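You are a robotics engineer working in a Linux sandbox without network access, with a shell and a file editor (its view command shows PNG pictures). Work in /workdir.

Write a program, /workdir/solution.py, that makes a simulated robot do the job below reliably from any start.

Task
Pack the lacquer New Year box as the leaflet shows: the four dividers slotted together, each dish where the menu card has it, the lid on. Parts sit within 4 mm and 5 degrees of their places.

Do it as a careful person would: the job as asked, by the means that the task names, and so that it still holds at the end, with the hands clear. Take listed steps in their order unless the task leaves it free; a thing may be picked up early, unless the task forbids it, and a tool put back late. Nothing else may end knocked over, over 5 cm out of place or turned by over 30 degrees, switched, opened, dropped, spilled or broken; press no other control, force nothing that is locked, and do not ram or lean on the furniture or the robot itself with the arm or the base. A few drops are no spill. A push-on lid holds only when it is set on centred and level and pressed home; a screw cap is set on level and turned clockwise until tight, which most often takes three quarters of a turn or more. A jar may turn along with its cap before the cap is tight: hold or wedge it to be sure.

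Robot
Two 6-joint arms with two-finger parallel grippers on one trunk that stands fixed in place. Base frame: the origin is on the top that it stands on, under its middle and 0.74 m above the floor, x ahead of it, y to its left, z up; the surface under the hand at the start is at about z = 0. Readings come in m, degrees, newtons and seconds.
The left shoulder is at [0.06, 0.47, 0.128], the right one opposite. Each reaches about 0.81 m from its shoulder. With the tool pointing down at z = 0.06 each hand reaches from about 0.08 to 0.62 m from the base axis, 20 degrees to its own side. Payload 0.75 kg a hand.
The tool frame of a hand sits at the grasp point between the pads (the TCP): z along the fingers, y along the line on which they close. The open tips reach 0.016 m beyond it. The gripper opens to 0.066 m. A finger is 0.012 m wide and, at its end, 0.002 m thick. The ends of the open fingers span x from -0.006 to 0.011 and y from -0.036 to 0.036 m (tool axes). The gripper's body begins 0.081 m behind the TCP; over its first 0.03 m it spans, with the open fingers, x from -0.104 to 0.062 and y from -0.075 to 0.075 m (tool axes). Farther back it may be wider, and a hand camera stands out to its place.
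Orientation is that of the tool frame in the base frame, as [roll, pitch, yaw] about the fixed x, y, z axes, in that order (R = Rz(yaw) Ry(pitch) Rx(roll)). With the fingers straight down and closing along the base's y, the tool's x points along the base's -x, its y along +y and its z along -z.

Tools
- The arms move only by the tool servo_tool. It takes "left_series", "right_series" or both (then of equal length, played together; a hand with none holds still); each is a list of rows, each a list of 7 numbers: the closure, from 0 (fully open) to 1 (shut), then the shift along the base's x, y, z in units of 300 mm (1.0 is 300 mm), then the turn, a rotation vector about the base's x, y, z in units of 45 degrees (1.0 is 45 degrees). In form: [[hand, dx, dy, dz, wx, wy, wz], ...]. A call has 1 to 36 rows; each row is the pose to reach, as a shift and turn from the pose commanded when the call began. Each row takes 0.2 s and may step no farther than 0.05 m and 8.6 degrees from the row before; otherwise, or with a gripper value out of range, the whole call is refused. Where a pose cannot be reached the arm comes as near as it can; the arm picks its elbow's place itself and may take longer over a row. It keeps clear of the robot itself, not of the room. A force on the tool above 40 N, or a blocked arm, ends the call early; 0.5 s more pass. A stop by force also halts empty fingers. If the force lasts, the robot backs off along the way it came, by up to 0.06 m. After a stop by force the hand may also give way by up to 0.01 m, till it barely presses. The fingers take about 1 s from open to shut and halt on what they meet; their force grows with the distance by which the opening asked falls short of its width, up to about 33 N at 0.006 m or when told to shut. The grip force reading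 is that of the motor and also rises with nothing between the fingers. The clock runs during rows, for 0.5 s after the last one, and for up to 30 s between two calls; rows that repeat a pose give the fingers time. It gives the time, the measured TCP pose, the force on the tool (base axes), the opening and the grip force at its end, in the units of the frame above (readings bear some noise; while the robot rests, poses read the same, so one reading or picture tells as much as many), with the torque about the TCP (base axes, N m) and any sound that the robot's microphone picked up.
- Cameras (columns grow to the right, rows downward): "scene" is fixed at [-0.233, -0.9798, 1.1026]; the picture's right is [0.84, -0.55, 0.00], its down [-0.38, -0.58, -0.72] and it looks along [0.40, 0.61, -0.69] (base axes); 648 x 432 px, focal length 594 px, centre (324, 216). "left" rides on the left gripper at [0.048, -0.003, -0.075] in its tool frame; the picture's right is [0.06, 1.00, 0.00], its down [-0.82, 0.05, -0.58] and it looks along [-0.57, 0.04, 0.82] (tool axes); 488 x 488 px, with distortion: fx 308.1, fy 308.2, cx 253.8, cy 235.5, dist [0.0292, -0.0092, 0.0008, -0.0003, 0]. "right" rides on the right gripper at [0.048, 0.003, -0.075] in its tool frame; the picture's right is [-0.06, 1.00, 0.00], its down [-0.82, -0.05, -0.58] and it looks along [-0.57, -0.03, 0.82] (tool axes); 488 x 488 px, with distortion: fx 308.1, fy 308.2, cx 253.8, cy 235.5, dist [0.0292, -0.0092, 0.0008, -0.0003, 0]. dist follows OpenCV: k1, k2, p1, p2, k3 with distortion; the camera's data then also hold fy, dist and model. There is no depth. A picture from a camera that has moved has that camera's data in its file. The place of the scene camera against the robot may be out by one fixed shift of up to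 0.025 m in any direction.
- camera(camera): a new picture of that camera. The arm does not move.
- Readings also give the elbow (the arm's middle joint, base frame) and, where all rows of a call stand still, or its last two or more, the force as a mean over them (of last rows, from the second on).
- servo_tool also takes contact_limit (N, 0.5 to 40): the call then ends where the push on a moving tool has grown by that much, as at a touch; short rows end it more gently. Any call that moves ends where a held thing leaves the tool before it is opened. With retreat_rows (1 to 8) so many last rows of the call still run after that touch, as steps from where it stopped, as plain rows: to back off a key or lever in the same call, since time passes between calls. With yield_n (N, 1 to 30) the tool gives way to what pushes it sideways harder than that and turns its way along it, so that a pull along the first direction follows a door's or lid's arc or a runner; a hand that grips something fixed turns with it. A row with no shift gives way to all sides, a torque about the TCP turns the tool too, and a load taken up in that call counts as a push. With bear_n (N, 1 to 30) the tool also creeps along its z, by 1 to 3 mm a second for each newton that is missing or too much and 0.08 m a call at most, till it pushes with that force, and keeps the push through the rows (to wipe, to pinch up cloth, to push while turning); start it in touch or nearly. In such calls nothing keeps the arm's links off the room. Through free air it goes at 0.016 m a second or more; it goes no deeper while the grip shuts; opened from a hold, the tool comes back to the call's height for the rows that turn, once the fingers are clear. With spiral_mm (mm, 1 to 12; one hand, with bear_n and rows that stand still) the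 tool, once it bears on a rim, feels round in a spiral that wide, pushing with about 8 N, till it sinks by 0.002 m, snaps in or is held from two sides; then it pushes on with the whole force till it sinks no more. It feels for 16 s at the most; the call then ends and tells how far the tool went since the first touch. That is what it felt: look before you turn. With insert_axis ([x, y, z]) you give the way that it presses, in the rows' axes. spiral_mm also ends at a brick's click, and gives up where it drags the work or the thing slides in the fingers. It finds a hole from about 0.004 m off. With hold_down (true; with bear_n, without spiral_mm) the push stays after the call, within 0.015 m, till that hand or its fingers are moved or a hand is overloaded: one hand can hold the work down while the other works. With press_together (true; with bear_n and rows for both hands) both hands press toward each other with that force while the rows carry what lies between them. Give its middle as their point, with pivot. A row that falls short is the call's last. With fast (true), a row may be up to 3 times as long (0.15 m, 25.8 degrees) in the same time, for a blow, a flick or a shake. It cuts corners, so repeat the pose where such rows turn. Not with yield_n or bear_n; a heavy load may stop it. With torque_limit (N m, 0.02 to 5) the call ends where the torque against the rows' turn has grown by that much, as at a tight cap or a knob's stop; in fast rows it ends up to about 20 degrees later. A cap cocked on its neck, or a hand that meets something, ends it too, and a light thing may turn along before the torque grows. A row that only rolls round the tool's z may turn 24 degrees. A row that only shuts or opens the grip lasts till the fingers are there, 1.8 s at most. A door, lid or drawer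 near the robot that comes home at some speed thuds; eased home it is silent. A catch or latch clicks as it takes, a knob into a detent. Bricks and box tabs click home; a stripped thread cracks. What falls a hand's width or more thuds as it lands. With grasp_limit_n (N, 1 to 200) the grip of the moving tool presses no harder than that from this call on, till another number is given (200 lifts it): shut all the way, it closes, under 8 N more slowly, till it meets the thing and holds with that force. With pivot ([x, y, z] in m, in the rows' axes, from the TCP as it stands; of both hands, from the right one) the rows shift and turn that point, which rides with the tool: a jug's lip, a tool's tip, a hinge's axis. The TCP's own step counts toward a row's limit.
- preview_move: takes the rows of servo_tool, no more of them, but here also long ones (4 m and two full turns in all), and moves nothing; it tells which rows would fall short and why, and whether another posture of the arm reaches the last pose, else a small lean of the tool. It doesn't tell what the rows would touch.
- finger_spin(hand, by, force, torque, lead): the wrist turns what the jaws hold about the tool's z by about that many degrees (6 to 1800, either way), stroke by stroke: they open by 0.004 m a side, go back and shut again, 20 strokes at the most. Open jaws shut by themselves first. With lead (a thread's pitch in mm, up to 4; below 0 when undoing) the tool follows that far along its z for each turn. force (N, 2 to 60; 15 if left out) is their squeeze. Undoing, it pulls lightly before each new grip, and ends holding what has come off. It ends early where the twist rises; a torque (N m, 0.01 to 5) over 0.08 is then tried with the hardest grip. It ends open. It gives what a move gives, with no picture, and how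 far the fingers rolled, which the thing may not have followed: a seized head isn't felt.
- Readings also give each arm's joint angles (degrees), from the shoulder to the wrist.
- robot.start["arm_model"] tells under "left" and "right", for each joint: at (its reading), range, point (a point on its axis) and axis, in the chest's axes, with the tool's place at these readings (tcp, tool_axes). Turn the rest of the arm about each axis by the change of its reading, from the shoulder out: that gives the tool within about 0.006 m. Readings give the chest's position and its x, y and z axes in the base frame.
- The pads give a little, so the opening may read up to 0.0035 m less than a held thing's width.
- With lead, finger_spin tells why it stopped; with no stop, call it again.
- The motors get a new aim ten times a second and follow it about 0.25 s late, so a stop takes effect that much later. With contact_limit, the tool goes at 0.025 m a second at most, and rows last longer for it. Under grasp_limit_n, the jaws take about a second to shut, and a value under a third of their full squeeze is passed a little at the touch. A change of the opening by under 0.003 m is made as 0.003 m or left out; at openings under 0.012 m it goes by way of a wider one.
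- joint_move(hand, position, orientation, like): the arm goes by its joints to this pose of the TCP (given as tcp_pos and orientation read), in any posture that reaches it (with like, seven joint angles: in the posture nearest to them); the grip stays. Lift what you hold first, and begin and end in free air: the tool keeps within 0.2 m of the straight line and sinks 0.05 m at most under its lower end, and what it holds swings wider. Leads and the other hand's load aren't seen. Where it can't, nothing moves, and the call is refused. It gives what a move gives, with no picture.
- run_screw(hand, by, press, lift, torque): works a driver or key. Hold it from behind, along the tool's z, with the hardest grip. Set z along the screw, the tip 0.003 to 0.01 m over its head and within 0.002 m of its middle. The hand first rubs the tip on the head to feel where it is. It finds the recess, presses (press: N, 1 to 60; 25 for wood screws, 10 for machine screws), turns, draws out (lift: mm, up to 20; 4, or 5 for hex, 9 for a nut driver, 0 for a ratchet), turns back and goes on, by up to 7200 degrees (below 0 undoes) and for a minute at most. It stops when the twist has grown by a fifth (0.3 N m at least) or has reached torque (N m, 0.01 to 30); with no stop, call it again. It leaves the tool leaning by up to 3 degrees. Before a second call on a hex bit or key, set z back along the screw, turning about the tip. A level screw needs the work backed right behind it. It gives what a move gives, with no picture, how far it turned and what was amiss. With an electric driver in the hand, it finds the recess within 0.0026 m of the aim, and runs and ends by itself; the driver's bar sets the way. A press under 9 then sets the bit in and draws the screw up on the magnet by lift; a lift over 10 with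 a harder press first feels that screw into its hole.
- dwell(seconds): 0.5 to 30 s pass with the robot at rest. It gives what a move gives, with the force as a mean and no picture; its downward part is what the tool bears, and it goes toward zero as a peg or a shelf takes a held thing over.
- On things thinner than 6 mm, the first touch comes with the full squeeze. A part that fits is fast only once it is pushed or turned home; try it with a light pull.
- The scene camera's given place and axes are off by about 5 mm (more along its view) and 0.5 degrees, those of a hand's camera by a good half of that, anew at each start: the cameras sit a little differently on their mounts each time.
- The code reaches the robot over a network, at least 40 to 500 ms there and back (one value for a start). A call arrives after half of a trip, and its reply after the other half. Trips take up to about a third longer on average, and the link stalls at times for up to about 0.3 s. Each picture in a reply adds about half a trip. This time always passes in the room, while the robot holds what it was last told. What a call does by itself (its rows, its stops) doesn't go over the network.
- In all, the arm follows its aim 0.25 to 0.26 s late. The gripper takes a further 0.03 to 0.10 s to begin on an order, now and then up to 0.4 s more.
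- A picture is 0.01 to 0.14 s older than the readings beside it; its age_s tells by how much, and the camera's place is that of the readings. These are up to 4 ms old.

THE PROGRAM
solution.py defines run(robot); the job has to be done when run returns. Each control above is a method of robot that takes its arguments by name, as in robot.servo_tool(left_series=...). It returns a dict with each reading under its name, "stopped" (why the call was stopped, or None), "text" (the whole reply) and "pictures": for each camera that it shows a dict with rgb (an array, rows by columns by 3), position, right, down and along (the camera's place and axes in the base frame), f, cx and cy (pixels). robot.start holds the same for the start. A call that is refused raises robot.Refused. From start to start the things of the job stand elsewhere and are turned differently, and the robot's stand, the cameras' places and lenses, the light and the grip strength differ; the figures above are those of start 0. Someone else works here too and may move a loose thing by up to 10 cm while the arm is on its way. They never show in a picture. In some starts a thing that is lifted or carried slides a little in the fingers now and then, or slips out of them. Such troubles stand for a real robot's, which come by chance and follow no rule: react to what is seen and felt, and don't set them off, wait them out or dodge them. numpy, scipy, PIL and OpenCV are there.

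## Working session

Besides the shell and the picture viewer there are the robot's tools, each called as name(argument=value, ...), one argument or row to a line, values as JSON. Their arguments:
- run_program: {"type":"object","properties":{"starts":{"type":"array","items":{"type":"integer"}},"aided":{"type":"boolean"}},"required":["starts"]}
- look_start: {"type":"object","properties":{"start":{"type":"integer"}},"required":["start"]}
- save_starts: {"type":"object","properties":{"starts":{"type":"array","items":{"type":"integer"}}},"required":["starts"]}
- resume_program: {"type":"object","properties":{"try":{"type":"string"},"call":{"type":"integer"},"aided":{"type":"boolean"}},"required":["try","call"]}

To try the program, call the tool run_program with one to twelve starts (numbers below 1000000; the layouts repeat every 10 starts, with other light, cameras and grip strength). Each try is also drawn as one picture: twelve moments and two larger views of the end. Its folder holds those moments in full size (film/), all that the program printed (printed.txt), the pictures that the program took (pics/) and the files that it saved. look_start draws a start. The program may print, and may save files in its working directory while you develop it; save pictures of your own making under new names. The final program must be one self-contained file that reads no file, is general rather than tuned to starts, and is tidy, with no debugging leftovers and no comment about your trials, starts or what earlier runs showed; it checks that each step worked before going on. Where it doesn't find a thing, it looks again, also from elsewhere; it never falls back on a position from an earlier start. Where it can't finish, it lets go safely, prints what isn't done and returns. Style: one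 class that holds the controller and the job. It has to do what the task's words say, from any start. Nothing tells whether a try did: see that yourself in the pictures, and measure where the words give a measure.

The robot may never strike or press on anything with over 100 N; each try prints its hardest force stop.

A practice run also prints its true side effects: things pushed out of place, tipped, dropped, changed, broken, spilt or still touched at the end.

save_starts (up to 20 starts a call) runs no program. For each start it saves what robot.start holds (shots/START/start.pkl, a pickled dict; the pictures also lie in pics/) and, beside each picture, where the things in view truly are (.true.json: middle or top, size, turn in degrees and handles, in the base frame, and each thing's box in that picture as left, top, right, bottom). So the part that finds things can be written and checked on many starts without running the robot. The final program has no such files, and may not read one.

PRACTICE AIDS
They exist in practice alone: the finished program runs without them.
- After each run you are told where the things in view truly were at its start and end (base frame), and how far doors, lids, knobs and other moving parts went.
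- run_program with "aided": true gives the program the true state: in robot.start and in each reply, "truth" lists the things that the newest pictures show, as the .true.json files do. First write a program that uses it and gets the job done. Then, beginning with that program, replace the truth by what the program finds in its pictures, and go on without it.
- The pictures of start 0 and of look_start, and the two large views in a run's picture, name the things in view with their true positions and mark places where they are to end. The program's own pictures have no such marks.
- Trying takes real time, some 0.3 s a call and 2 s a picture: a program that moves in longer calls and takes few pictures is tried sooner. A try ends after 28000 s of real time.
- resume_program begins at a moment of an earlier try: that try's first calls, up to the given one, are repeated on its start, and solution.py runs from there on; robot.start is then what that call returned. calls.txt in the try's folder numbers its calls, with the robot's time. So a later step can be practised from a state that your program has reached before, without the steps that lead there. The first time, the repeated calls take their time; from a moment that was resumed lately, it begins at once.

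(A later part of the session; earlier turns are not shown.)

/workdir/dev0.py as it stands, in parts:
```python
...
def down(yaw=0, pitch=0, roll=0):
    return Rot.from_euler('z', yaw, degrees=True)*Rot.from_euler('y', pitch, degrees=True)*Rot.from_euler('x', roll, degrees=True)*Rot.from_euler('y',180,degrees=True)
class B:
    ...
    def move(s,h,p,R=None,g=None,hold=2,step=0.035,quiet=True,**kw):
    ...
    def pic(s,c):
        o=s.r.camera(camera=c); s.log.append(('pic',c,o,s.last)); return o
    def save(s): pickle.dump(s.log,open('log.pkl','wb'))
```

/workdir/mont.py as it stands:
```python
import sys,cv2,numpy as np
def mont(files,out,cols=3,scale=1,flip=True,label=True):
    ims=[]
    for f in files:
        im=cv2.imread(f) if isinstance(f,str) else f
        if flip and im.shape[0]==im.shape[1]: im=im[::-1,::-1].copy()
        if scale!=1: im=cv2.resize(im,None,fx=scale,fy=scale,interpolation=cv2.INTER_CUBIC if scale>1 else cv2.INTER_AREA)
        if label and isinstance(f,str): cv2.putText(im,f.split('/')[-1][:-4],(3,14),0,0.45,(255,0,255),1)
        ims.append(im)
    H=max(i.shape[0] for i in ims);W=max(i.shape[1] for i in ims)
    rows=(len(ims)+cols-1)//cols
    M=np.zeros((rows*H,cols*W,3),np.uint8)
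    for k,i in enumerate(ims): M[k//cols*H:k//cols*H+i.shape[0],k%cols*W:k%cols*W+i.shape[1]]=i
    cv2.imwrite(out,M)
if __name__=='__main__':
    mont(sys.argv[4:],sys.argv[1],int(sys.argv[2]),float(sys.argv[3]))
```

```bash
cd /workdir; cat > kin.py <<'EOF'
import numpy as np
from scipy.spatial.transform import Rotation as Rot
IDX=[0,1,3,4,5,6]
def rot(a,t):
    K=np.array([[0,-a[2],a[1]],[a[2],0,-a[0]],[-a[1],a[0],0]]); return np.eye(3)+np.sin(t)*K+(1-np.cos(t))*K@K
class Arm:
    def __init__(s,start,h):
        m=start['arm_model'][h]
        s.q0=np.radians(np.array(m['at'])[IDX]); s.pt=np.array(m['point'])[IDX]+start['chest position']
        s.ax=np.array(m['axis'])[IDX]; s.ax/=np.linalg.norm(s.ax,axis=1)[:,None]
        s.tcp=np.array(m['tcp'])+start['chest position']; s.R=Rot.from_matrix(np.array(m['tool_axes']).T).as_matrix()
    def fk(s,q,full=False):
        R=np.eye(3); t=np.zeros(3); P=[];A=[]
        for i in range(6):
            P.append(R@s.pt[i]+t); A.append(R@s.ax[i])
            Ri=rot(s.ax[i],q[i]-s.q0[i]); t=t+R@(s.pt[i]-Ri@s.pt[i]); R=R@Ri
        p=R@s.tcp+t
        return (p,R@s.R,np.array(P),np.array(A)) if full else (p,R@s.R)
    def jac(s,q):
        p,R,P,A=s.fk(q,True); return np.vstack([np.cross(A,p-P).T,A.T])
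    def ik(s,p,R,q):
        q=q.copy()
        for _ in range(30):
            p1,R1=s.fk(q); e=np.r_[p-p1,Rot.from_matrix(R@R1.T).as_rotvec()]
            J=s.jac(q); d=np.linalg.solve(J.T@J+1e-6*np.eye(6),J.T@e); q+=d*min(1,0.3/max(1e-9,abs(d).max()))
        return q
EOF
python3 -c "
import pickle,numpy as np
from kin import *
np.set_printoptions(precision=2,suppress=True,linewidth=200)
L=pickle.load(open('runs/004_start2/log.pkl','rb'))
a=Arm(L[0][1],'right')
for e in L[:90]:
    if e[0]=='move' and e[1]=='right':
        o=e[4]; q=np.radians(np.array(o['right_joint angles'])[IDX]); p,R=a.fk(q)
        Rm=Rot.from_euler('xyz',o['right_orientation'],degrees=True).as_matrix()
        qc=a.ik(e[2],e[3],q)
        print(np.degrees(q),'fkerr',(p-o['right_tcp_pos'])*1e3,'err',(o['right_tcp_pos']-e[2])*1e3,'dq',np.degrees(q-qc),o['text'].split('\n')[0][:80] if not o['text'].startswith('time') else '', [l for l in o['text'].split('\n') if ':' not in l])
"
```

```text
[54.7 11.3 71.2  0.  99.  54.5] fkerr [-0.06  0.15 -0.5 ] err [  2.92   1.83 -11.25] dq [-0.15  1.43  0.3  -0.04 -0.26 -0.31]  []
[ 47.6  37.7  29.4   6.2 125.5  55.6] fkerr [ 0.01  0.18 -0.56] err [ 0.2  -1.94  1.87] dq [-0.05 -1.53  2.43 -0.45 -1.54 -0.59]  []
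[ 48.2  27.2  58.    4.9 105.8  60.4] fkerr [0.46 0.09 0.12] err [  3.82   1.24 -11.41] dq [-0.17  1.91 -0.78 -0.28  0.3  -0.43]  []
[44.5 14.3 64.9 10.7 98.7 65.1] fkerr [ 0.43 -0.12 -0.23] err [ 3.76  2.34 -7.17] dq [ 0.02  1.54 -0.85 -0.44  0.38  0.18]  []
[51.4 21.9 69.3 -0.4 88.6 75.2] fkerr [ 0.49  0.03 -0.19] err [-2.45 -2.15  7.19] dq [ 0.21 -0.84 -0.02 -0.45  0.65  0.06]  []
[ 35.7  27.2  56.5  25.4 105.9  71.1] fkerr [ 0.2  -0.06 -0.28] err [-2.04 -0.79  4.18] dq [ 0.34 -0.7   0.12 -0.75  0.05  0.68]  []
[39.7 22.3 63.5 18.2 96.4 72.8] fkerr [ 0.27 -0.12  0.03] err [ 2.26  1.38 -9.16] dq [ 0.13  1.66 -0.91 -0.49  0.7   0.68]  []
[48.5 20.5 73.1 -0.2 87.6 74. ] fkerr [ 0.19 -0.07 -0.4 ] err [ 1.62  0.82 -9.36] dq [-0.    1.36 -0.2  -0.25  0.03 -0.17]  []
[51.9 13.8 76.5 -0.4 90.4 73.6] fkerr [ 0.01 -0.06  0.13] err [ 4.55  2.   -6.16] dq [-0.11  1.39 -0.81 -0.45  0.12  0.2 ]  []
[51.7 20.9 69.7 -0.4 89.4 68.9] fkerr [ 0.1  -0.18  0.03] err [-1.4  -2.66  2.18] dq [ 0.1  -0.68  0.64 -0.44  0.03  0.2 ]  []
[43.7 10.5 82.2  6.9 85.7 56.6] fkerr [-0.08 -0.12 -0.65] err [ 2.52  0.66 -7.23] dq [ 0.01  1.27 -0.3  -0.4   0.18  0.25]  []
[55.5 14.5 70.  -0.1 94.8 64. ] fkerr [ 0.18 -0.14  0.06] err [ 0.13 -2.25  2.13] dq [-0.15 -0.89  0.88 -0.14 -0.7  -0.18]  []
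[ 35.   30.   58.4  20.4 106.6  44.4] fkerr [ 0.15 -0.03 -0.55] err [-2.11 -2.19  2.98] dq [-0.02 -1.11  1.28 -0.24 -0.59  0.52]  []
[ 49.8  24.7  65.2  -1.  100.7  49.3] fkerr [ 0.25 -0.03 -0.03] err [ 1.67  1.14 -9.9 ] dq [-0.1   1.32 -0.07  0.01 -0.16 -0.08]  []
[49.6 18.2 71.6  0.  91.4 45.4] fkerr [-0.1   0.25 -0.27] err [ 1.51  1.21 -9.43] dq [-0.    1.28 -0.05 -0.03 -0.06  0.13]  []
[ 50.   24.9  45.    3.7 120.4  42.8] fkerr [ 0.13 -0.2  -0.24] err [ 0.16 -0.97  4.13] dq [-0.15 -0.38 -0.23  0.05  0.03  0.16]  []
[49.1 15.  82.5  0.5 83.9 36.2] fkerr [-0.09 -0.13 -0.49] err [-0.49  2.01 -8.5 ] dq [ 0.    1.35 -0.21  0.47  0.22  0.01]  []
[ 41.1  21.8  56.3  11.5 111.2  28.2] fkerr [-0.2  -0.04 -0.17] err [-1.93  0.19  4.33] dq [ 0.1  -0.76  0.34  0.21 -0.29  0.52]  []
[50.6 18.7 72.7 -0.9 94.4 28.8] fkerr [ 0.2  -0.37 -0.17] err [ 2.81  0.73 -7.98] dq [-0.49  1.38 -0.45  0.46  0.26 -0.68]  []
[47.5 15.1 72.8  0.4 93.7 21.7] fkerr [0.07 0.12 0.45] err [  1.06   0.99 -10.48] dq [-0.19  1.39 -0.07  0.38  0.24 -0.23]  []
[50.6 19.4 73.  -2.8 90.9 20.8] fkerr [ 0.18 -0.19 -0.16] err [-0.43 -2.54  5.42] dq [-0.48 -0.92  0.36  0.64  0.01 -0.21]  []
[ 48.8  37.   33.   -0.8 125.1  15.2] fkerr [0.57 0.15 0.13] err [-11.29  -2.42 -37.45] dq [  0.99 -16.64  34.38  -0.46 -26.36   3.1 ]  []
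[50.5  6.3 96.9 -0.3 69.8 14.5] fkerr [-0.32  0.16 -0.82] err [ -8.98  -3.78 -47.52] dq [  0.81  -5.08  16.49  -0.31 -18.45   3.43]  []
[47.   1.8 99.5  0.9 71.3  6. ] fkerr [-0.21  0.08 -0.08] err [ -8.49  -2.01 -46.06] dq [  0.3   -5.34  16.02   0.9  -18.12   2.2 ]  []
[43.8  4.4 98.2  2.1 69.9 -1.5] fkerr [ 0.02 -0.15 -0.43] err [-12.36  -7.47 -38.06] dq [ -0.53  -6.64  16.64   2.1  -17.54   1.36]  []
[ 47.6  20.7  59.7   1.2 106.5  -1.1] fkerr [ 0.06 -0.37  0.05] err [ -9.92  -4.46 -39.76] dq [ -0.44 -18.23  38.17   2.59 -28.15   3.19]  []
[ 39.8   9.5  94.8   3.9  69.8 -14.6] fkerr [ 0.36 -0.36 -0.43] err [ -9.15  -2.92 -49.43] dq [ -1.29  -4.22  15.84   3.91 -17.56   0.06]  []
[ 38.4   5.8  98.2   5.1  70.1 -20.7] fkerr [ 0.23 -0.15 -0.51] err [ -8.9   -2.72 -47.58] dq [ -1.9   -4.19  15.25   5.11 -17.    -0.96]  []
[ 48.5  16.   83.9  -4.7  81.6 -13.9] fkerr [-0.15  0.46  0.44] err [-11.19  -5.98 -39.79] dq [ -1.14  -7.36  17.98   4.02 -18.36   2.19]  []
[ 42.9   5.4  93.4   5.2  75.9 -24.4] fkerr [ 0.09 -0.13 -0.25] err [ -9.25  -1.29 -46.7 ] dq [ -1.74  -4.6   15.43   5.22 -16.17  -0.42]  []
[ 38.7   5.2  90.9   6.3  80.  -32.4] fkerr [ 0.27 -0.01 -0.12] err [ -9.05  -3.81 -51.23] dq [ -2.69  -4.59  16.24   6.32 -15.58  -0.88]  []
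[ 36.5  11.1  92.9   7.2  70.5 -40.1] fkerr [ 0.08  0.   -0.15] err [-10.81  -2.93 -34.66] dq [ -2.58  -4.65  13.86   7.23 -14.74  -1.99]  []
[ 39.7   7.8 100.4   7.7  68.3 -41.9] fkerr [ 0.13 -0.03 -0.06] err [ -8.13  -4.36 -47.4 ] dq [ -3.27  -2.03  12.46   7.73 -13.96  -3.4 ]  []
[ 40.9  41.2  25.4   1.9 124.6 -39.8] fkerr [-0.22  0.27 -0.3 ] err [ -8.12  -2.22 -37.68] dq [-2.34  1.31  0.    7.63 -6.84  4.3 ]  []
[ 57.5  32.5  59.4 -14.1 104.4 -33.7] fkerr [0.08 0.43 0.16] err [ -6.78  -3.16 -52.3 ] dq [ -1.85  -6.36  19.03   8.51 -16.11   6.71]  []
[ 44.5  11.5  81.   -2.7  85.5 -48.2] fkerr [ 0.15 -0.02 -0.09] err [ -7.64  -1.69 -48.61] dq [ -2.93  -3.55  13.83   7.62 -12.87   0.6 ]  []
[ 36.2   7.9  94.9   8.5  76.7 -61.8] fkerr [-0.   -0.06 -0.47] err [ -9.45  -3.67 -47.17] dq [ -3.72  -1.17  11.17   8.54 -10.52  -3.1 ]  []
[ 45.9  26.   66.6   1.6  96.5 -53.4] fkerr [-0.1  -0.04  0.26] err [-10.87  -6.22 -39.56] dq [ -2.98  -6.28  17.33   8.4  -14.2    1.68]  []
[ 37.2  13.2  88.9   8.9  78.7 -69.3] fkerr [-0.03  0.25  0.06] err [ -9.94  -3.26 -49.17] dq [-3.59 -0.38 10.46  8.94 -9.29 -2.91]  []
[ 55.   19.   65.1 -17.3 101.8 -58.8] fkerr [-0.15  0.15 -0.5 ] err [ -9.51  -4.06 -39.62] dq [ -2.72  -5.59  14.2    9.99 -10.8    5.37]  []
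[ 48.3  23.   64.1  -3.4  99.1 -64.8] fkerr [ 0.06 -0.15  0.22] err [-11.32  -4.74 -38.94] dq [ -2.94  -5.29  15.14   9.09 -11.28   3.04]  []
[ 36.6  15.1  90.    9.   77.9 -83.2] fkerr [0.04 0.42 0.31] err [-10.02  -4.05 -49.82] dq [-3.72  1.58  7.84  9.05 -6.43 -3.48]  []
[ 32.1   7.4  95.7   8.7  76.2 -58.2] fkerr [-0.07 -0.02 -0.44] err [ -9.7  -2.3 -47.4] dq [ -3.73  -1.19  11.25   8.74 -10.79  -3.99]  []
[ 31.9   7.3  95.7   8.7  76.2 -58.2] fkerr [ 0.1  -0.15  0.15] err [-11.1  -3.3 -47.3] dq [ -3.77  -1.61  11.68   8.74 -10.9   -3.82]  []
[ 31.7   7.3  95.7   8.7  76.2 -58.1] fkerr [-0.29 -0.16 -0.25] err [-11.9  -4.4 -46.9] dq [ -3.8   -1.93  12.11   8.74 -11.01  -3.56]  []
```

```bash
cd /workdir; cat > solution.py <<'EOF'
import sys; sys.path.insert(0,'/workdir')
from dev0 import *
def run(robot):
    b=B(robot)
    for h,y in (('left',0.3),('right',-0.25)):
        p=[0.25,y,0.25]
        b.move(h,p,down(0,-60))
        for g in (0,0.2,0.4,0.6,0.8,0.94,1.0):
            o=b.move(h,p,g=g,hold=5,quiet=False); b.pic(h)
    b.pic('scene')
    b.save()
EOF
```

```text
(no output)
```

run_program(
  starts=[2],
  aided=true,
)

```text
start 2: the program ran to its end; ended at 40 s after 31 calls; force stops 0; side effects: none; picture: runs/005_start2/film.png
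truly, at the start (base frame, m): lacquer box middle [0.387, -0.134, 0.026], turned -78.0 degrees; gold divider middle [0.188, -0.426, 0.017], turned -95.0 degrees; black divider middle [0.248, -0.431, 0.017], turned -95.0 degrees; gold divider middle [0.218, -0.429, 0.017], turned -95.0 degrees; black divider middle [0.278, -0.434, 0.017], turned -95.0 degrees; bean dish middle [0.34, 0.034, 0.019], turned -101.0 degrees; chestnut dish middle [0.25, 0.229, 0.019], turned -88.0 degrees; pea dish middle [0.448, 0.12, 0.019], turned -26.0 degrees; fish cake dish middle [0.213, 0.04, 0.019], turned 4.0 degrees; prawn dish middle [0.423, 0.214, 0.019], turned 81.0 degrees; omelette dish middle [0.18, 0.113, 0.019], turned 77.0 degrees; kelp dish middle [0.48, 0.041, 0.019], turned 141.0 degrees; lotus root dish middle [0.341, 0.214, 0.019], turned -146.0 degrees; roe dish middle [0.318, 0.118, 0.019], turned -142.0 degrees; lacquer lid middle [0.445, -0.441, 0.018], turned -89.0 degrees; leaflet middle [0.641, -0.054, 0.133], turned -91.0 degrees
truly, at the end (base frame, m): lacquer box middle [0.387, -0.134, 0.026], turned -78.0 degrees; gold divider middle [0.188, -0.426, 0.017], turned -95.0 degrees; black divider middle [0.248, -0.431, 0.017], turned -95.0 degrees; gold divider middle [0.218, -0.429, 0.017], turned -95.0 degrees; black divider middle [0.278, -0.434, 0.017], turned -95.0 degrees; chestnut dish middle [0.25, 0.229, 0.019], turned -88.0 degrees; pea dish middle [0.448, 0.12, 0.019], turned -26.0 degrees; fish cake dish middle [0.213, 0.04, 0.019], turned 4.0 degrees; prawn dish middle [0.423, 0.214, 0.019], turned 81.0 degrees; omelette dish middle [0.18, 0.113, 0.019], turned 77.0 degrees; kelp dish middle [0.48, 0.041, 0.019], turned 141.0 degrees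; lotus root dish middle [0.341, 0.214, 0.019], turned -146.0 degrees; roe dish middle [0.318, 0.118, 0.019], turned -142.0 degrees; lacquer lid middle [0.445, -0.441, 0.018], turned -89.0 degrees; spinner nut middle [0.237, 0.45, 0.013], turned -90.0 degrees; oil cup middle [0.307, 0.49, 0.015], turned -90.0 degrees
cmd left [0.25 0.3  0.25] err mm [ 0.8 -3.1  7. ] rot [ 0.3  -0.1  -0.98] None [1.0, -2.6, 0.6] 0.066 4.5
cmd left [0.25 0.3  0.25] err mm [ 0.7 -2.7  6.8] rot [ 0.3  -0.2  -0.98] None [0.9, -2.4, 1.0] 0.0531 7.0
cmd left [0.25 0.3  0.25] err mm [ 0.7 -2.3  6.8] rot [ 0.3  -0.2  -0.98] None [0.0, -2.9, 0.0] 0.0399 9.4
cmd left [0.25 0.3  0.25] err mm [ 0.7 -2.2  6.8] rot [ 0.3  -0.2  -0.98] None [0.7, -1.8, -0.5] 0.0261 11.9
cmd left [0.25 0.3  0.25] err mm [ 0.8 -1.8  6.7] rot [ 0.3  -0.2  -0.98] None [0.4, -1.3, 0.1] 0.0129 14.7
cmd left [0.25 0.3  0.25] err mm [ 0.8 -1.7  6.7] rot [ 0.25 -0.2  -1.07] None [0.6, -0.5, -0.3] 0.0039 17.1
cmd left [0.25 0.3  0.25] err mm [ 0.8 -1.6  6.8] rot [ 0.25 -0.2  -0.97] None [-0.6, -1.1, -1.0] 0.0 19.4
cmd right [ 0.25 -0.25  0.25] err mm [-0.5  1.6  1.6] rot [-0.6   0.09  0.76] None [0.7, 3.0, 0.2] 0.066 24.3
cmd right [ 0.25 -0.25  0.25] err mm [-0.3  1.2  2. ] rot [-0.55 -0.11  0.85] None [1.3, 3.3, 1.5] 0.0531 26.8
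cmd right [ 0.25 -0.25  0.25] err mm [-0.8  0.8  1.9] rot [-0.69 -0.21  0.79] None [0.1, 2.3, -0.3] 0.0399 29.2
cmd right [ 0.25 -0.25  0.25] err mm [-0.6  0.8  2.2] rot [-0.59 -0.51  0.76] None [1.1, 2.9, 0.9] 0.0261 31.7
cmd right [ 0.25 -0.25  0.25] err mm [-0.8  0.5  1.9] rot [-0.54 -0.41  0.75] None [-0.6, 1.0, -0.3] 0.0129 34.1
cmd right [ 0.25 -0.25  0.25] err mm [-1.   0.3  1.7] rot [-0.54 -0.31  0.65] None [-0.1, 1.2, -1.6] 0.0039 36.5
cmd right [ 0.25 -0.25  0.25] err mm [-1.1  0.1  1.9] rot [-0.49 -0.31  0.73] None [1.7, 0.3, -0.3] 0.0 38.8
```

```bash
cd /workdir; D=$(ls -d runs/*_start2 | tail -1); python3 -c "
import pickle,cv2,numpy as np
from mont import mont
L=pickle.load(open('$D/log.pkl','rb'))
P=[e for e in L if e[0]=='pic' and e[1]=='right']
ims=[np.clip(255*(e[2]['pictures']['right']['rgb'][:,:,::-1]/255.)**0.6,0,255).astype(np.uint8) for e in P]
print([e[3]['right_width'] for e in P])
mont([ims[i] for i in (0,1,2,3,4,5)],'v/a.png',3,1,flip=False)
"
```

```text
[0.066, 0.0531, 0.0399, 0.0261, 0.0129, 0.0039, 0.0]
```

View /workdir/v/a.png

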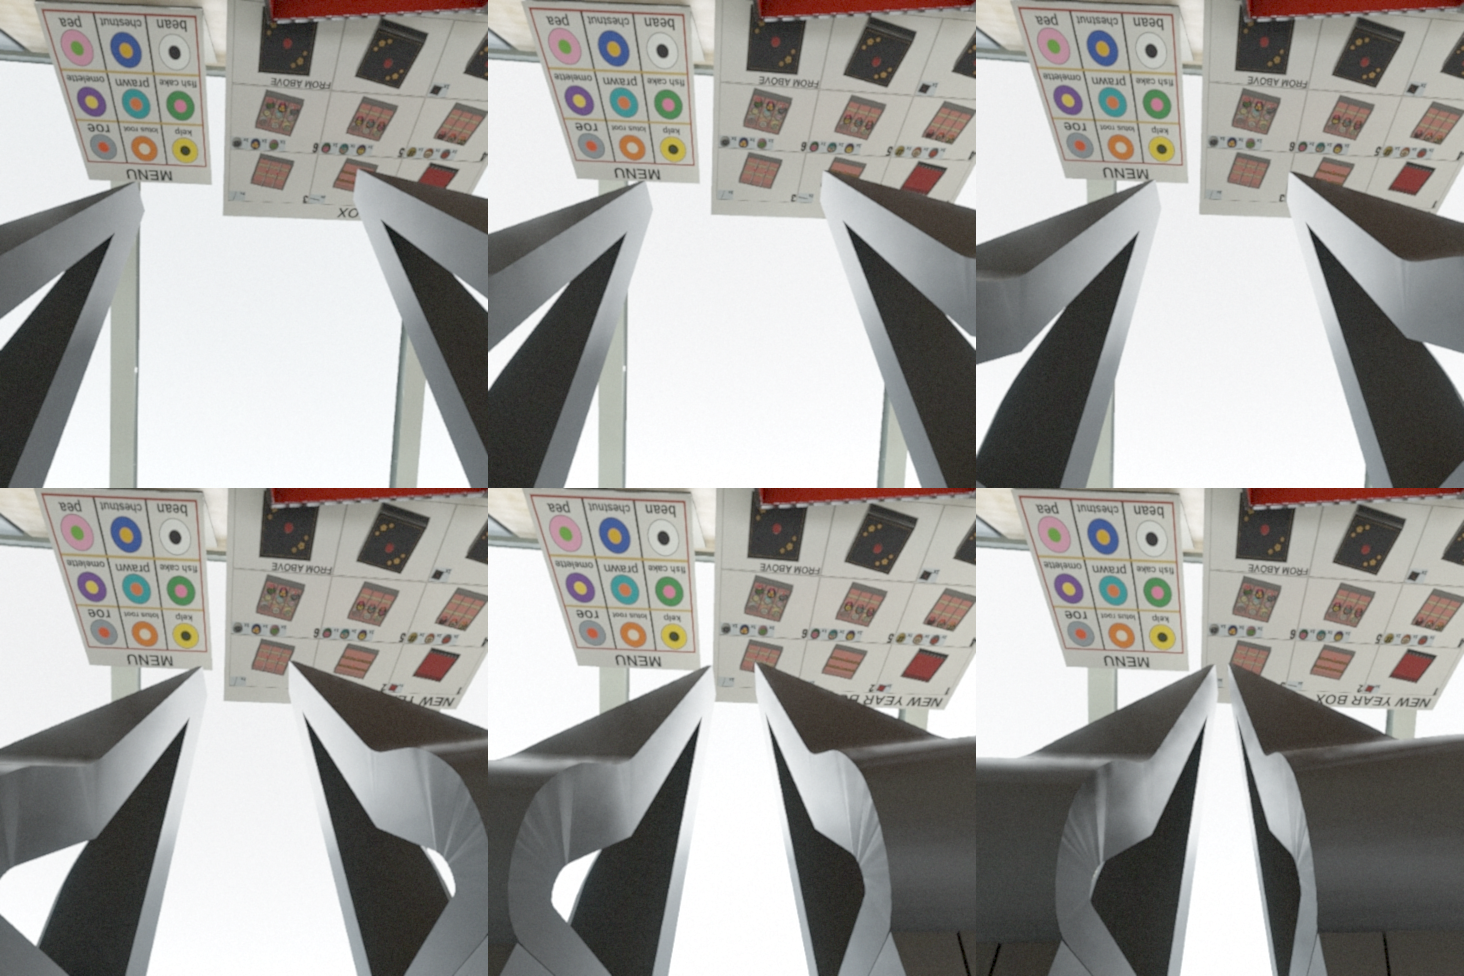

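```bash
cd /workdir; cat > vis.py <<'EOF'
import numpy as np, cv2
from types import SimpleNamespace as NS
from scipy.spatial.transform import Rotation as Rot
from scipy.ndimage import map_coordinates
from scipy.optimize import least_squares
def pose(R,p):
    T=np.eye(4); T[:3,:3]=R; T[:3,3]=p; return T
def twist(x): return pose(cv2.Rodrigues(np.asarray(x[3:6],float))[0],x[:3])
def untwist(T): return np.r_[T[:3,3],Rot.from_matrix(T[:3,:3]).as_rotvec()]
def inv(T): return pose(T[:3,:3].T,-T[:3,:3].T@T[:3,3])
def apply(T,P): return np.asarray(P)@T[:3,:3].T+T[:3,3]
def flat(x,y,yaw,z=0): return twist([x,y,z,0,0,yaw])
def mkview(pic):
    R=Rot.from_matrix(np.array([pic['right'],pic['down'],pic['along']]).T).as_matrix()
    v=NS(rgb=pic['rgb'].astype(np.float32),T=pose(R,pic['position']),f=np.array([pic['f'],pic.get('fy',pic['f'])]),c=np.array([pic['cx'],pic['cy']]),dist=np.array(pic.get('dist',np.zeros(5)),float))
    v.free=np.ones(v.rgb.shape[:2],np.uint8)
    return v
def project(v,P):
    z=np.maximum(P[...,2],1e-3); x=P[...,0]/z; y=P[...,1]/z
    r2=np.minimum(x*x+y*y,2.0); k1,k2,p1,p2,k3=v.dist
    s=1+r2*(k1+r2*(k2+r2*k3))
    return np.stack([x*s+2*p1*x*y+p2*(r2+2*x*x),y*s+p1*(r2+2*y*y)+2*p2*x*y],-1)*v.f+v.c
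def rays(v,uv):
    K=np.array([[v.f[0],0,v.c[0]],[0,v.f[1],v.c[1]],[0,0,1]])
    xy=cv2.undistortPoints(np.asarray(uv,float).reshape(-1,1,2),K,v.dist).reshape(-1,2)
    return np.c_[xy,np.ones(len(xy))]
def onplane(v,T,uv,z):
    d=rays(v,uv)@T[:3,:3].T
    return T[:3,3]+d*((z-T[2,3])/d[:,2])[:,None]
def sample(img,uv):
    return cv2.remap(img,uv[...,0].astype(np.float32),uv[...,1].astype(np.float32),cv2.INTER_CUBIC,borderMode=cv2.BORDER_REPLICATE)
def isfree(v,uv):
    h,w=v.free.shape; i=np.round(uv).astype(int)
    ok=(i[...,0]>=2)&(i[...,0]<w-2)&(i[...,1]>=2)&(i[...,1]<h-2)
    return ok&(v.free[np.clip(i[...,1],0,h-1),np.clip(i[...,0],0,w-1)]>0)
def line(a,b,n):
    a=np.array(a,float);b=np.array(b,float); t=(np.arange(n)+.5)/n
    return a+t[:,None]*(b-a),np.tile((b-a)/np.linalg.norm(b-a),(n,1))
def normals(v,T,P,D):
    Q=apply(T,P); uv=project(v,Q); t=project(v,Q+1e-3*D@T[:3,:3].T)-uv
    t/=np.linalg.norm(t,axis=1)[:,None]+1e-12
    return uv,np.c_[t[:,1],-t[:,0]],Q[:,2]>0.02
def search(v,img,uv,n,reach,sign,least):
    s=np.arange(-reach-1.5,reach+1.6,0.5)
    pts=uv[:,None]+n[:,None]*s[:,None]
    prof=sample(img,pts); g=prof[:,4:]-prof[:,:-4]; s=s[2:-2]
    g=np.linalg.norm(g,axis=2) if g.ndim==3 else (g*sign if sign else abs(g))
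    ok=isfree(v,pts); ok=ok[:,4:]&ok[:,:-4]
    g=g*ok
    k=np.clip((g*(1-0.3*(s/reach)**2)).argmax(1),1,len(s)-2); i=np.arange(len(k))
    a,b,c=g[i,k-1],g[i,k],g[i,k+1]
    d=s[k]+0.5*np.clip(0.5*(a-c)/np.minimum(a-2*b+c,-1e-6),-1,1)
    return uv+n*d[:,None],(b>least)&ok[i,k-1]&ok[i,k+1]&(abs(d)<reach+.3),b
def square(h,z,n,cut=0.0):
    C=[(h,h),(-h,h),(-h,-h),(h,-h)]; P=[];D=[]
    for k in range(4):
        a=np.r_[C[k],z];b=np.r_[C[(k+1)%4],z]; u=(b-a)/(2*h)
        p,d=line(a+u*cut,b-u*cut,n); P.append(p);D.append(d)
    return np.vstack(P),np.vstack(D)
def draw(v,pts,col,im=None,s=2):
    if im is None: im=cv2.resize(v.rgb[:,:,::-1].astype(np.uint8),None,fx=s,fy=s,interpolation=cv2.INTER_CUBIC)
    for p in pts:
        if abs(p).max()<2000: cv2.circle(im,(int((p[0]+.5)*s*16-8),int((p[1]+.5)*s*16-8)),16,col,-1,cv2.LINE_AA,4)
    return im
EOF
cat > an1.py <<'EOF'
import pickle,sys
from vis import *
from kin import *
np.set_printoptions(precision=2,suppress=True,linewidth=200)
def fitbox(v,Tcb,hi=0.1005):
    r,g,b=cv2.GaussianBlur(v.rgb,(0,0),0.6).transpose(2,0,1)
    red=((r-np.maximum(g,b))/(r+25)).astype(np.float32)
    lum=cv2.GaussianBlur(np.sqrt(v.rgb),(0,0),0.6)
    Pi,Di=square(hi,0.052,40,0.004); Po,Do=square(0.106,0.052,40,0.004)
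    T=Tcb
    for reach in (45,30,15,6,3,2):
        uv,n,ok=normals(v,T,Pi,Di)
        f,good,s=search(v,red,uv,n,reach,1,0.2); good&=ok
        P,N,F=Pi[good],n[good],f[good]
        if reach<=3:
            uv,n,ok=normals(v,T,Po,Do)
            cam=inv(T)[:3,3]; out=np.c_[Do[:,1],-Do[:,0],0*Do[:,0]]
            ok&=((cam-Po)*out).sum(1)<-0.005
            f2,good2,s=search(v,lum,uv,n,reach,0,2.); good2&=ok
            Pa=np.vstack([P,Po[good2]]);Na=np.vstack([N,n[good2]]);Fa=np.vstack([F,f2[good2]])
            inner=np.r_[np.ones(len(P)),np.zeros(good2.sum())]
            Oa=np.vstack([np.c_[Di[:,1],-Di[:,0],0*Di[:,0]][good],out[good2]])*inner[:,None]
            res=lambda x:((project(v,apply(T@twist(x),Pa+Oa*x[6]))-Fa)*Na).sum(1)
            o=least_squares(res,np.zeros(7),loss='cauchy',f_scale=0.4,x_scale=0.01)
        else:
            res=lambda x:((project(v,apply(T@twist(x),P))-F)*N).sum(1)
            o=least_squares(res,np.zeros(6),loss='cauchy',f_scale=reach/8,x_scale=0.01)
        T=T@twist(o.x)
    return T,o,Fa
if __name__=='__main__':
  for D in sys.argv[1:]:
    L=pickle.load(open(D+'/log.pkl','rb'))
    t=[t for t in L[0][1]['truth'] if t['name']=='lacquer box'][0]
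    Tb=flat(t['centre'][0],t['centre'][1],np.radians(t['yaw']+90))
    out=[];ims=[]
    for e in L:
        if e[0]!='pic': continue
        v=mkview(e[2]['pictures']['right'])
        cv2.fillPoly(v.free,[np.array([(-10,212),(148,168),(164,212),(85,500),(-10,500)]),np.array([(500,190),(342,160),(335,200),(430,500),(500,500)])],0)
        T,o,F=fitbox(v,inv(v.T)@Tb)
        Tc=Tb@inv(T)
        dp=Tc[:3,3]-v.T[:3,3]; dr=Rot.from_matrix(Tc[:3,:3]@v.T[:3,:3].T).as_rotvec(degrees=True)
        q=np.array(e[3]['right_joint angles'])[IDX]
        print(q,dp*1e3,dr,len(F),'mad %.2f'%np.median(abs(o.fun)),'hi %.2f'%(100.5+o.x[6]*1e3))
        out.append(dict(q=q,Tc=Tc,Tr=v.T,o={k:w for k,w in e[3].items() if k not in('pictures','truth')},n=len(F),mad=np.median(abs(o.fun)),H=o.jac.T@o.jac))
        if len(ims)<4: ims.append(draw(v,F,(0,255,0),draw(v,project(v,apply(T,square(0.106,0.052,40)[0])),(255,0,0)))[::-1,::-1])
    pickle.dump((L[0][1],Tb,out),open(D+'/fit.pkl','wb'))
    cv2.imwrite('v/a.png',cv2.resize(np.vstack([np.hstack(ims[:2]),np.hstack(ims[2:4])]),None,fx=.7,fy=.7,interpolation=cv2.INTER_AREA))
EOF
python3 an1.py runs/004_start8 >/tmp/o8; python3 an1.py runs/004_start2 > /tmp/o2; python3 an1.py runs/004_start1
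```

```text
[57.   5.  78.1 -0.1 97.6 57. ] [-2.05  1.    1.37] [ 2.52  1.92 -2.96] 164 mad 0.17 hi 100.54
[ 49.   26.1  49.2   6.  117.5  56.4] [-5.39 -1.52 -0.05] [ 2.16  0.63 -2.73] 194 mad 0.20 hi 100.85
[ 49.6  18.9  70.2   5.4 101.4  61.7] [-3.48 -0.09  0.39] [ 2.3   1.05 -3.35] 192 mad 0.22 hi 100.79
[46.2  6.9 74.8 10.4 95.9 66.1] [-4.83  0.96  1.64] [ 2.5   1.2  -3.08] 193 mad 0.16 hi 100.79
[52.9 15.4 79.4 -0.2 84.7 76.6] [0.26 2.34 0.76] [ 2.38  1.85 -3.55] 162 mad 0.16 hi 100.61
[ 36.3  19.   69.7  24.9 101.   69.5] [-4.    0.9   2.17] [ 1.81  1.04 -3.25] 199 mad 0.15 hi 100.72
[40.4 14.6 74.8 18.4 92.5 71.9] [-3.64  1.2   2.18] [ 2.17  1.09 -3.37] 201 mad 0.20 hi 100.79
[50.  13.5 82.9 -0.4 84.6 75.8] [-1.41  0.44  1.22] [ 2.73  1.35 -3.54] 138 mad 0.24 hi 100.63
[54.2  7.1 85.5 -0.5 88.  75.7] [-0.42  2.35  1.47] [ 2.42  1.99 -3.5 ] 175 mad 0.21 hi 100.44
[53.8 14.4 79.4 -0.4 86.5 71.1] [0.03 2.56 0.83] [ 2.28  1.93 -3.48] 186 mad 0.18 hi 100.68
[45.4  3.9 90.3  6.8 83.8 57.9] [-3.83  1.17  0.27] [ 2.73  1.07 -3.59] 185 mad 0.19 hi 100.71
[57.8  8.3 78.7 -0.1 92.7 66.5] [-0.51  1.86  1.85] [ 2.49  2.2  -3.17] 164 mad 0.22 hi 100.58
[ 35.6  22.5  70.7  20.2 102.1  43. ] [-7.28  1.52  1.04] [ 1.71  0.13 -3.47] 193 mad 0.15 hi 100.82
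[51.1 17.4 75.9 -0.3 97.1 50.7] [-1.94  1.69 -0.85] [ 2.12  1.3  -3.42] 161 mad 0.16 hi 100.57
[51.3 11.6 80.5  0.  89.2 46.9] [-0.91  2.48  0.26] [ 2.33  1.71 -3.37] 169 mad 0.21 hi 100.54
[ 51.6  16.1  59.2   3.9 115.   44.2] [-4.02 -1.45 -0.27] [ 2.34  1.06 -2.7 ] 180 mad 0.14 hi 100.69
[50.7  8.4 91.2  0.3 81.4 37.7] [-0.31  3.19  0.39] [ 2.36  1.93 -3.65] 161 mad 0.21 hi 100.55
[ 41.8  13.8  68.8  11.3 106.9  27.8] [-5.9   1.53 -0.4 ] [ 1.99  0.7  -3.06] 195 mad 0.14 hi 100.72
[52.4 11.7 82.4 -0.7 91.6 30.7] [-0.11  3.17  0.07] [ 2.06  2.01 -3.43] 177 mad 0.22 hi 100.43
[49.4  8.3 82.3  0.1 91.2 23.6] [-3.72  0.61 -1.28] [ 2.77  1.23 -3.29] 172 mad 0.18 hi 100.47
[52.3 12.9 82.3 -2.5 88.3 22.7] [-0.39  2.04 -0.7 ] [ 2.43  1.91 -3.38] 163 mad 0.27 hi 100.43
[ 49.6  30.6  42.5   0.1 125.3  15.6] [-6.14 -1.12 -2.47] [ 1.87  0.18 -2.54] 199 mad 0.18 hi 100.67
[52.   2.1 98.6  0.  75.2 14.9] [-3.05 -2.61 -4.79] [ 4.31  1.75 -3.73] 157 mad 0.28 hi 100.21
[ 48.5  -2.3 101.1   0.8  76.5   6.9] [-4.14 -0.97 -4.06] [ 3.93  1.55 -3.87] 136 mad 0.28 hi 100.62
[ 45.3   0.1 100.6   1.6  74.5  -0.9] [-1.97  3.27 -1.67] [ 2.78  1.62 -3.62] 129 mad 0.20 hi 100.47
[ 49.   16.7  63.1   1.  110.   -0.6] [-7.19 -0.07 -3.21] [ 2.32  0.42 -2.85] 192 mad 0.18 hi 100.60
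[ 41.1   4.6  97.6   2.9  74.3 -14. ] [-4.55  3.2  -2.14] [ 2.54  0.83 -3.74] 130 mad 0.20 hi 100.60
[ 40.    1.2 100.5   3.3  74.6 -19.2] [-4.88  3.31 -2.18] [ 2.55  0.81 -3.76] 144 mad 0.17 hi 100.59
[ 50.3  12.   87.   -5.5  85.7 -12.8] [-5.78  1.17 -3.49] [ 2.62  0.69 -3.63] 141 mad 0.20 hi 100.73
[ 44.8   1.1  95.6   3.5  80.4 -23. ] [-7.96  1.79 -2.43] [ 2.8  0.6 -3.8] 129 mad 0.13 hi 100.77
[ 40.8   0.6  93.5   4.3  84.  -30.9] [-7.6   3.68 -2.16] [ 2.39  0.49 -3.69] 157 mad 0.22 hi 100.78
[ 38.    6.1  96.5   5.1  73.9 -39. ] [-7.37  0.67 -2.26] [ 2.69  0.25 -3.94] 113 mad 0.15 hi 100.69
[ 41.9   2.7 103.5   5.1  72.2 -39.5] [-4.59  3.95 -2.27] [ 2.32  1.   -3.91] 142 mad 0.22 hi 100.61
[ 42.4  32.2  39.6  -0.5 122.2 -40.3] [-2.51 -0.91 -3.97] [ 1.98  0.83 -2.48] 194 mad 0.17 hi 100.98
[ 60.2  27.1  65.9 -15.3 105.9 -32.1] [-5.03 -2.31 -5.04] [ 2.51  0.53 -3.1 ] 131 mad 0.15 hi 100.81
[ 46.9   6.4  84.9  -5.2  88.5 -46.6] [-4.17  2.89 -2.86] [ 2.29  1.05 -3.14] 174 mad 0.24 hi 100.80
[ 38.2   2.4  98.4   5.7  79.6 -60.1] [-3.97  2.41 -2.79] [ 2.46  1.21 -3.77] 167 mad 0.27 hi 100.58
[ 48.1  20.5  72.8  -0.7  97.4 -52.4] [-11.66   0.53  -2.96] [ 2.17 -0.6  -3.42] 141 mad 0.14 hi 100.82
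[ 39.2   7.2  93.5   5.7  80.3 -67.5] [-2.57  1.95 -3.43] [ 2.51  1.53 -3.72] 152 mad 0.28 hi 100.49
[ 57.8  13.9  70.4 -19.7 103.5 -57.5] [-6.13 -0.62 -5.19] [ 2.53  0.44 -2.67] 215 mad 0.20 hi 100.70
[ 50.8  17.5  70.   -5.8  99.9 -63.6] [-10.56  -1.28  -3.96] [ 2.66 -0.21 -3.3 ] 167 mad 0.22 hi 100.85
[ 38.7   8.8  95.4   5.9  78.3 -81.2] [-1.3   0.65 -4.1 ] [ 2.54  1.93 -4.  ] 136 mad 0.27 hi 100.87
[ 33.9   1.6  99.6   5.7  78.3 -56.2] [-3.91  2.39 -2.72] [ 2.47  0.89 -3.73] 157 mad 0.26 hi 100.66
[ 33.4   1.5  99.6   5.7  78.6 -56.2] [-3.47  2.89 -3.1 ] [ 2.5   0.96 -3.7 ] 160 mad 0.21 hi 100.45
[ 33.2   1.5  98.8   5.7  78.8 -56.5] [-3.46  2.51 -2.95] [ 2.51  0.95 -3.74] 162 mad 0.21 hi 100.58
[ 32.7   1.7  98.2   5.7  78.9 -56.9] [-3.94  2.78 -2.8 ] [ 2.47  0.84 -3.7 ] 161 mad 0.22 hi 100.63
[ 32.7   1.8  98.1   5.7  78.9 -56.9] [-3.75  2.82 -2.98] [ 2.52  0.88 -3.65] 160 mad 0.25 hi 100.54
[ 33.    1.7  98.6   5.7  78.9 -56.7] [-3.92  2.73 -2.77] [ 2.48  0.89 -3.76] 159 mad 0.19 hi 100.66
[ 33.4   1.6  99.5   5.7  78.8 -56.3] [-3.66  2.57 -2.86] [ 2.47  0.95 -3.68] 158 mad 0.26 hi 100.64
[ 33.9   1.5  99.6   5.7  78.8 -55.8] [-3.45  2.95 -3.03] [ 2.5   0.99 -3.6 ] 159 mad 0.31 hi 100.45
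[ 34.5   1.5  99.4   5.7  78.8 -55.2] [-4.22  2.85 -2.95] [ 2.46  0.94 -3.74] 161 mad 0.21 hi 100.56
[ 35.    1.5  98.9   5.7  78.8 -54.7] [-4.43  2.85 -2.27] [ 2.41  0.9  -3.86] 164 mad 0.23 hi 100.68
[ 34.8   1.5  98.9   5.7  78.8 -54.9] [-4.37  2.59 -2.65] [ 2.47  0.92 -3.78] 164 mad 0.25 hi 100.61
[ 34.3   1.5  99.    5.8  78.7 -55.4] [-4.23  2.58 -2.79] [ 2.47  0.87 -3.77] 159 mad 0.20 hi 100.61
[ 33.7   1.4  99.5   5.8  78.7 -56. ] [-3.99  2.89 -2.61] [ 2.44  0.91 -3.62] 156 mad 0.25 hi 100.56
[ 33.7   1.3  99.2   5.8  79.9 -56. ] [-3.51  2.85 -3.12] [ 2.47  0.97 -3.63] 161 mad 0.28 hi 100.48
[ 33.7   1.2  97.7   5.8  81.4 -56. ] [-4.03  2.71 -2.8 ] [ 2.44  0.88 -3.7 ] 163 mad 0.20 hi 100.58
[ 33.7   1.   96.6   5.8  82.8 -55.8] [-4.11  2.73 -2.39] [ 2.41  0.87 -3.57] 165 mad 0.23 hi 100.61
[ 33.6   1.   96.8   5.8  81.8 -55.8] [-4.04  2.9  -2.98] [ 2.51  0.91 -3.66] 167 mad 0.25 hi 100.50
[ 33.6   0.9  98.1   5.8  80.4 -55.8] [-3.65  3.04 -3.14] [ 2.53  0.99 -3.63] 159 mad 0.20 hi 100.46
[ 33.6   0.9  99.4   5.8  78.9 -56. ] [-3.42  3.2  -2.85] [ 2.5   0.96 -3.69] 156 mad 0.23 hi 100.51
```

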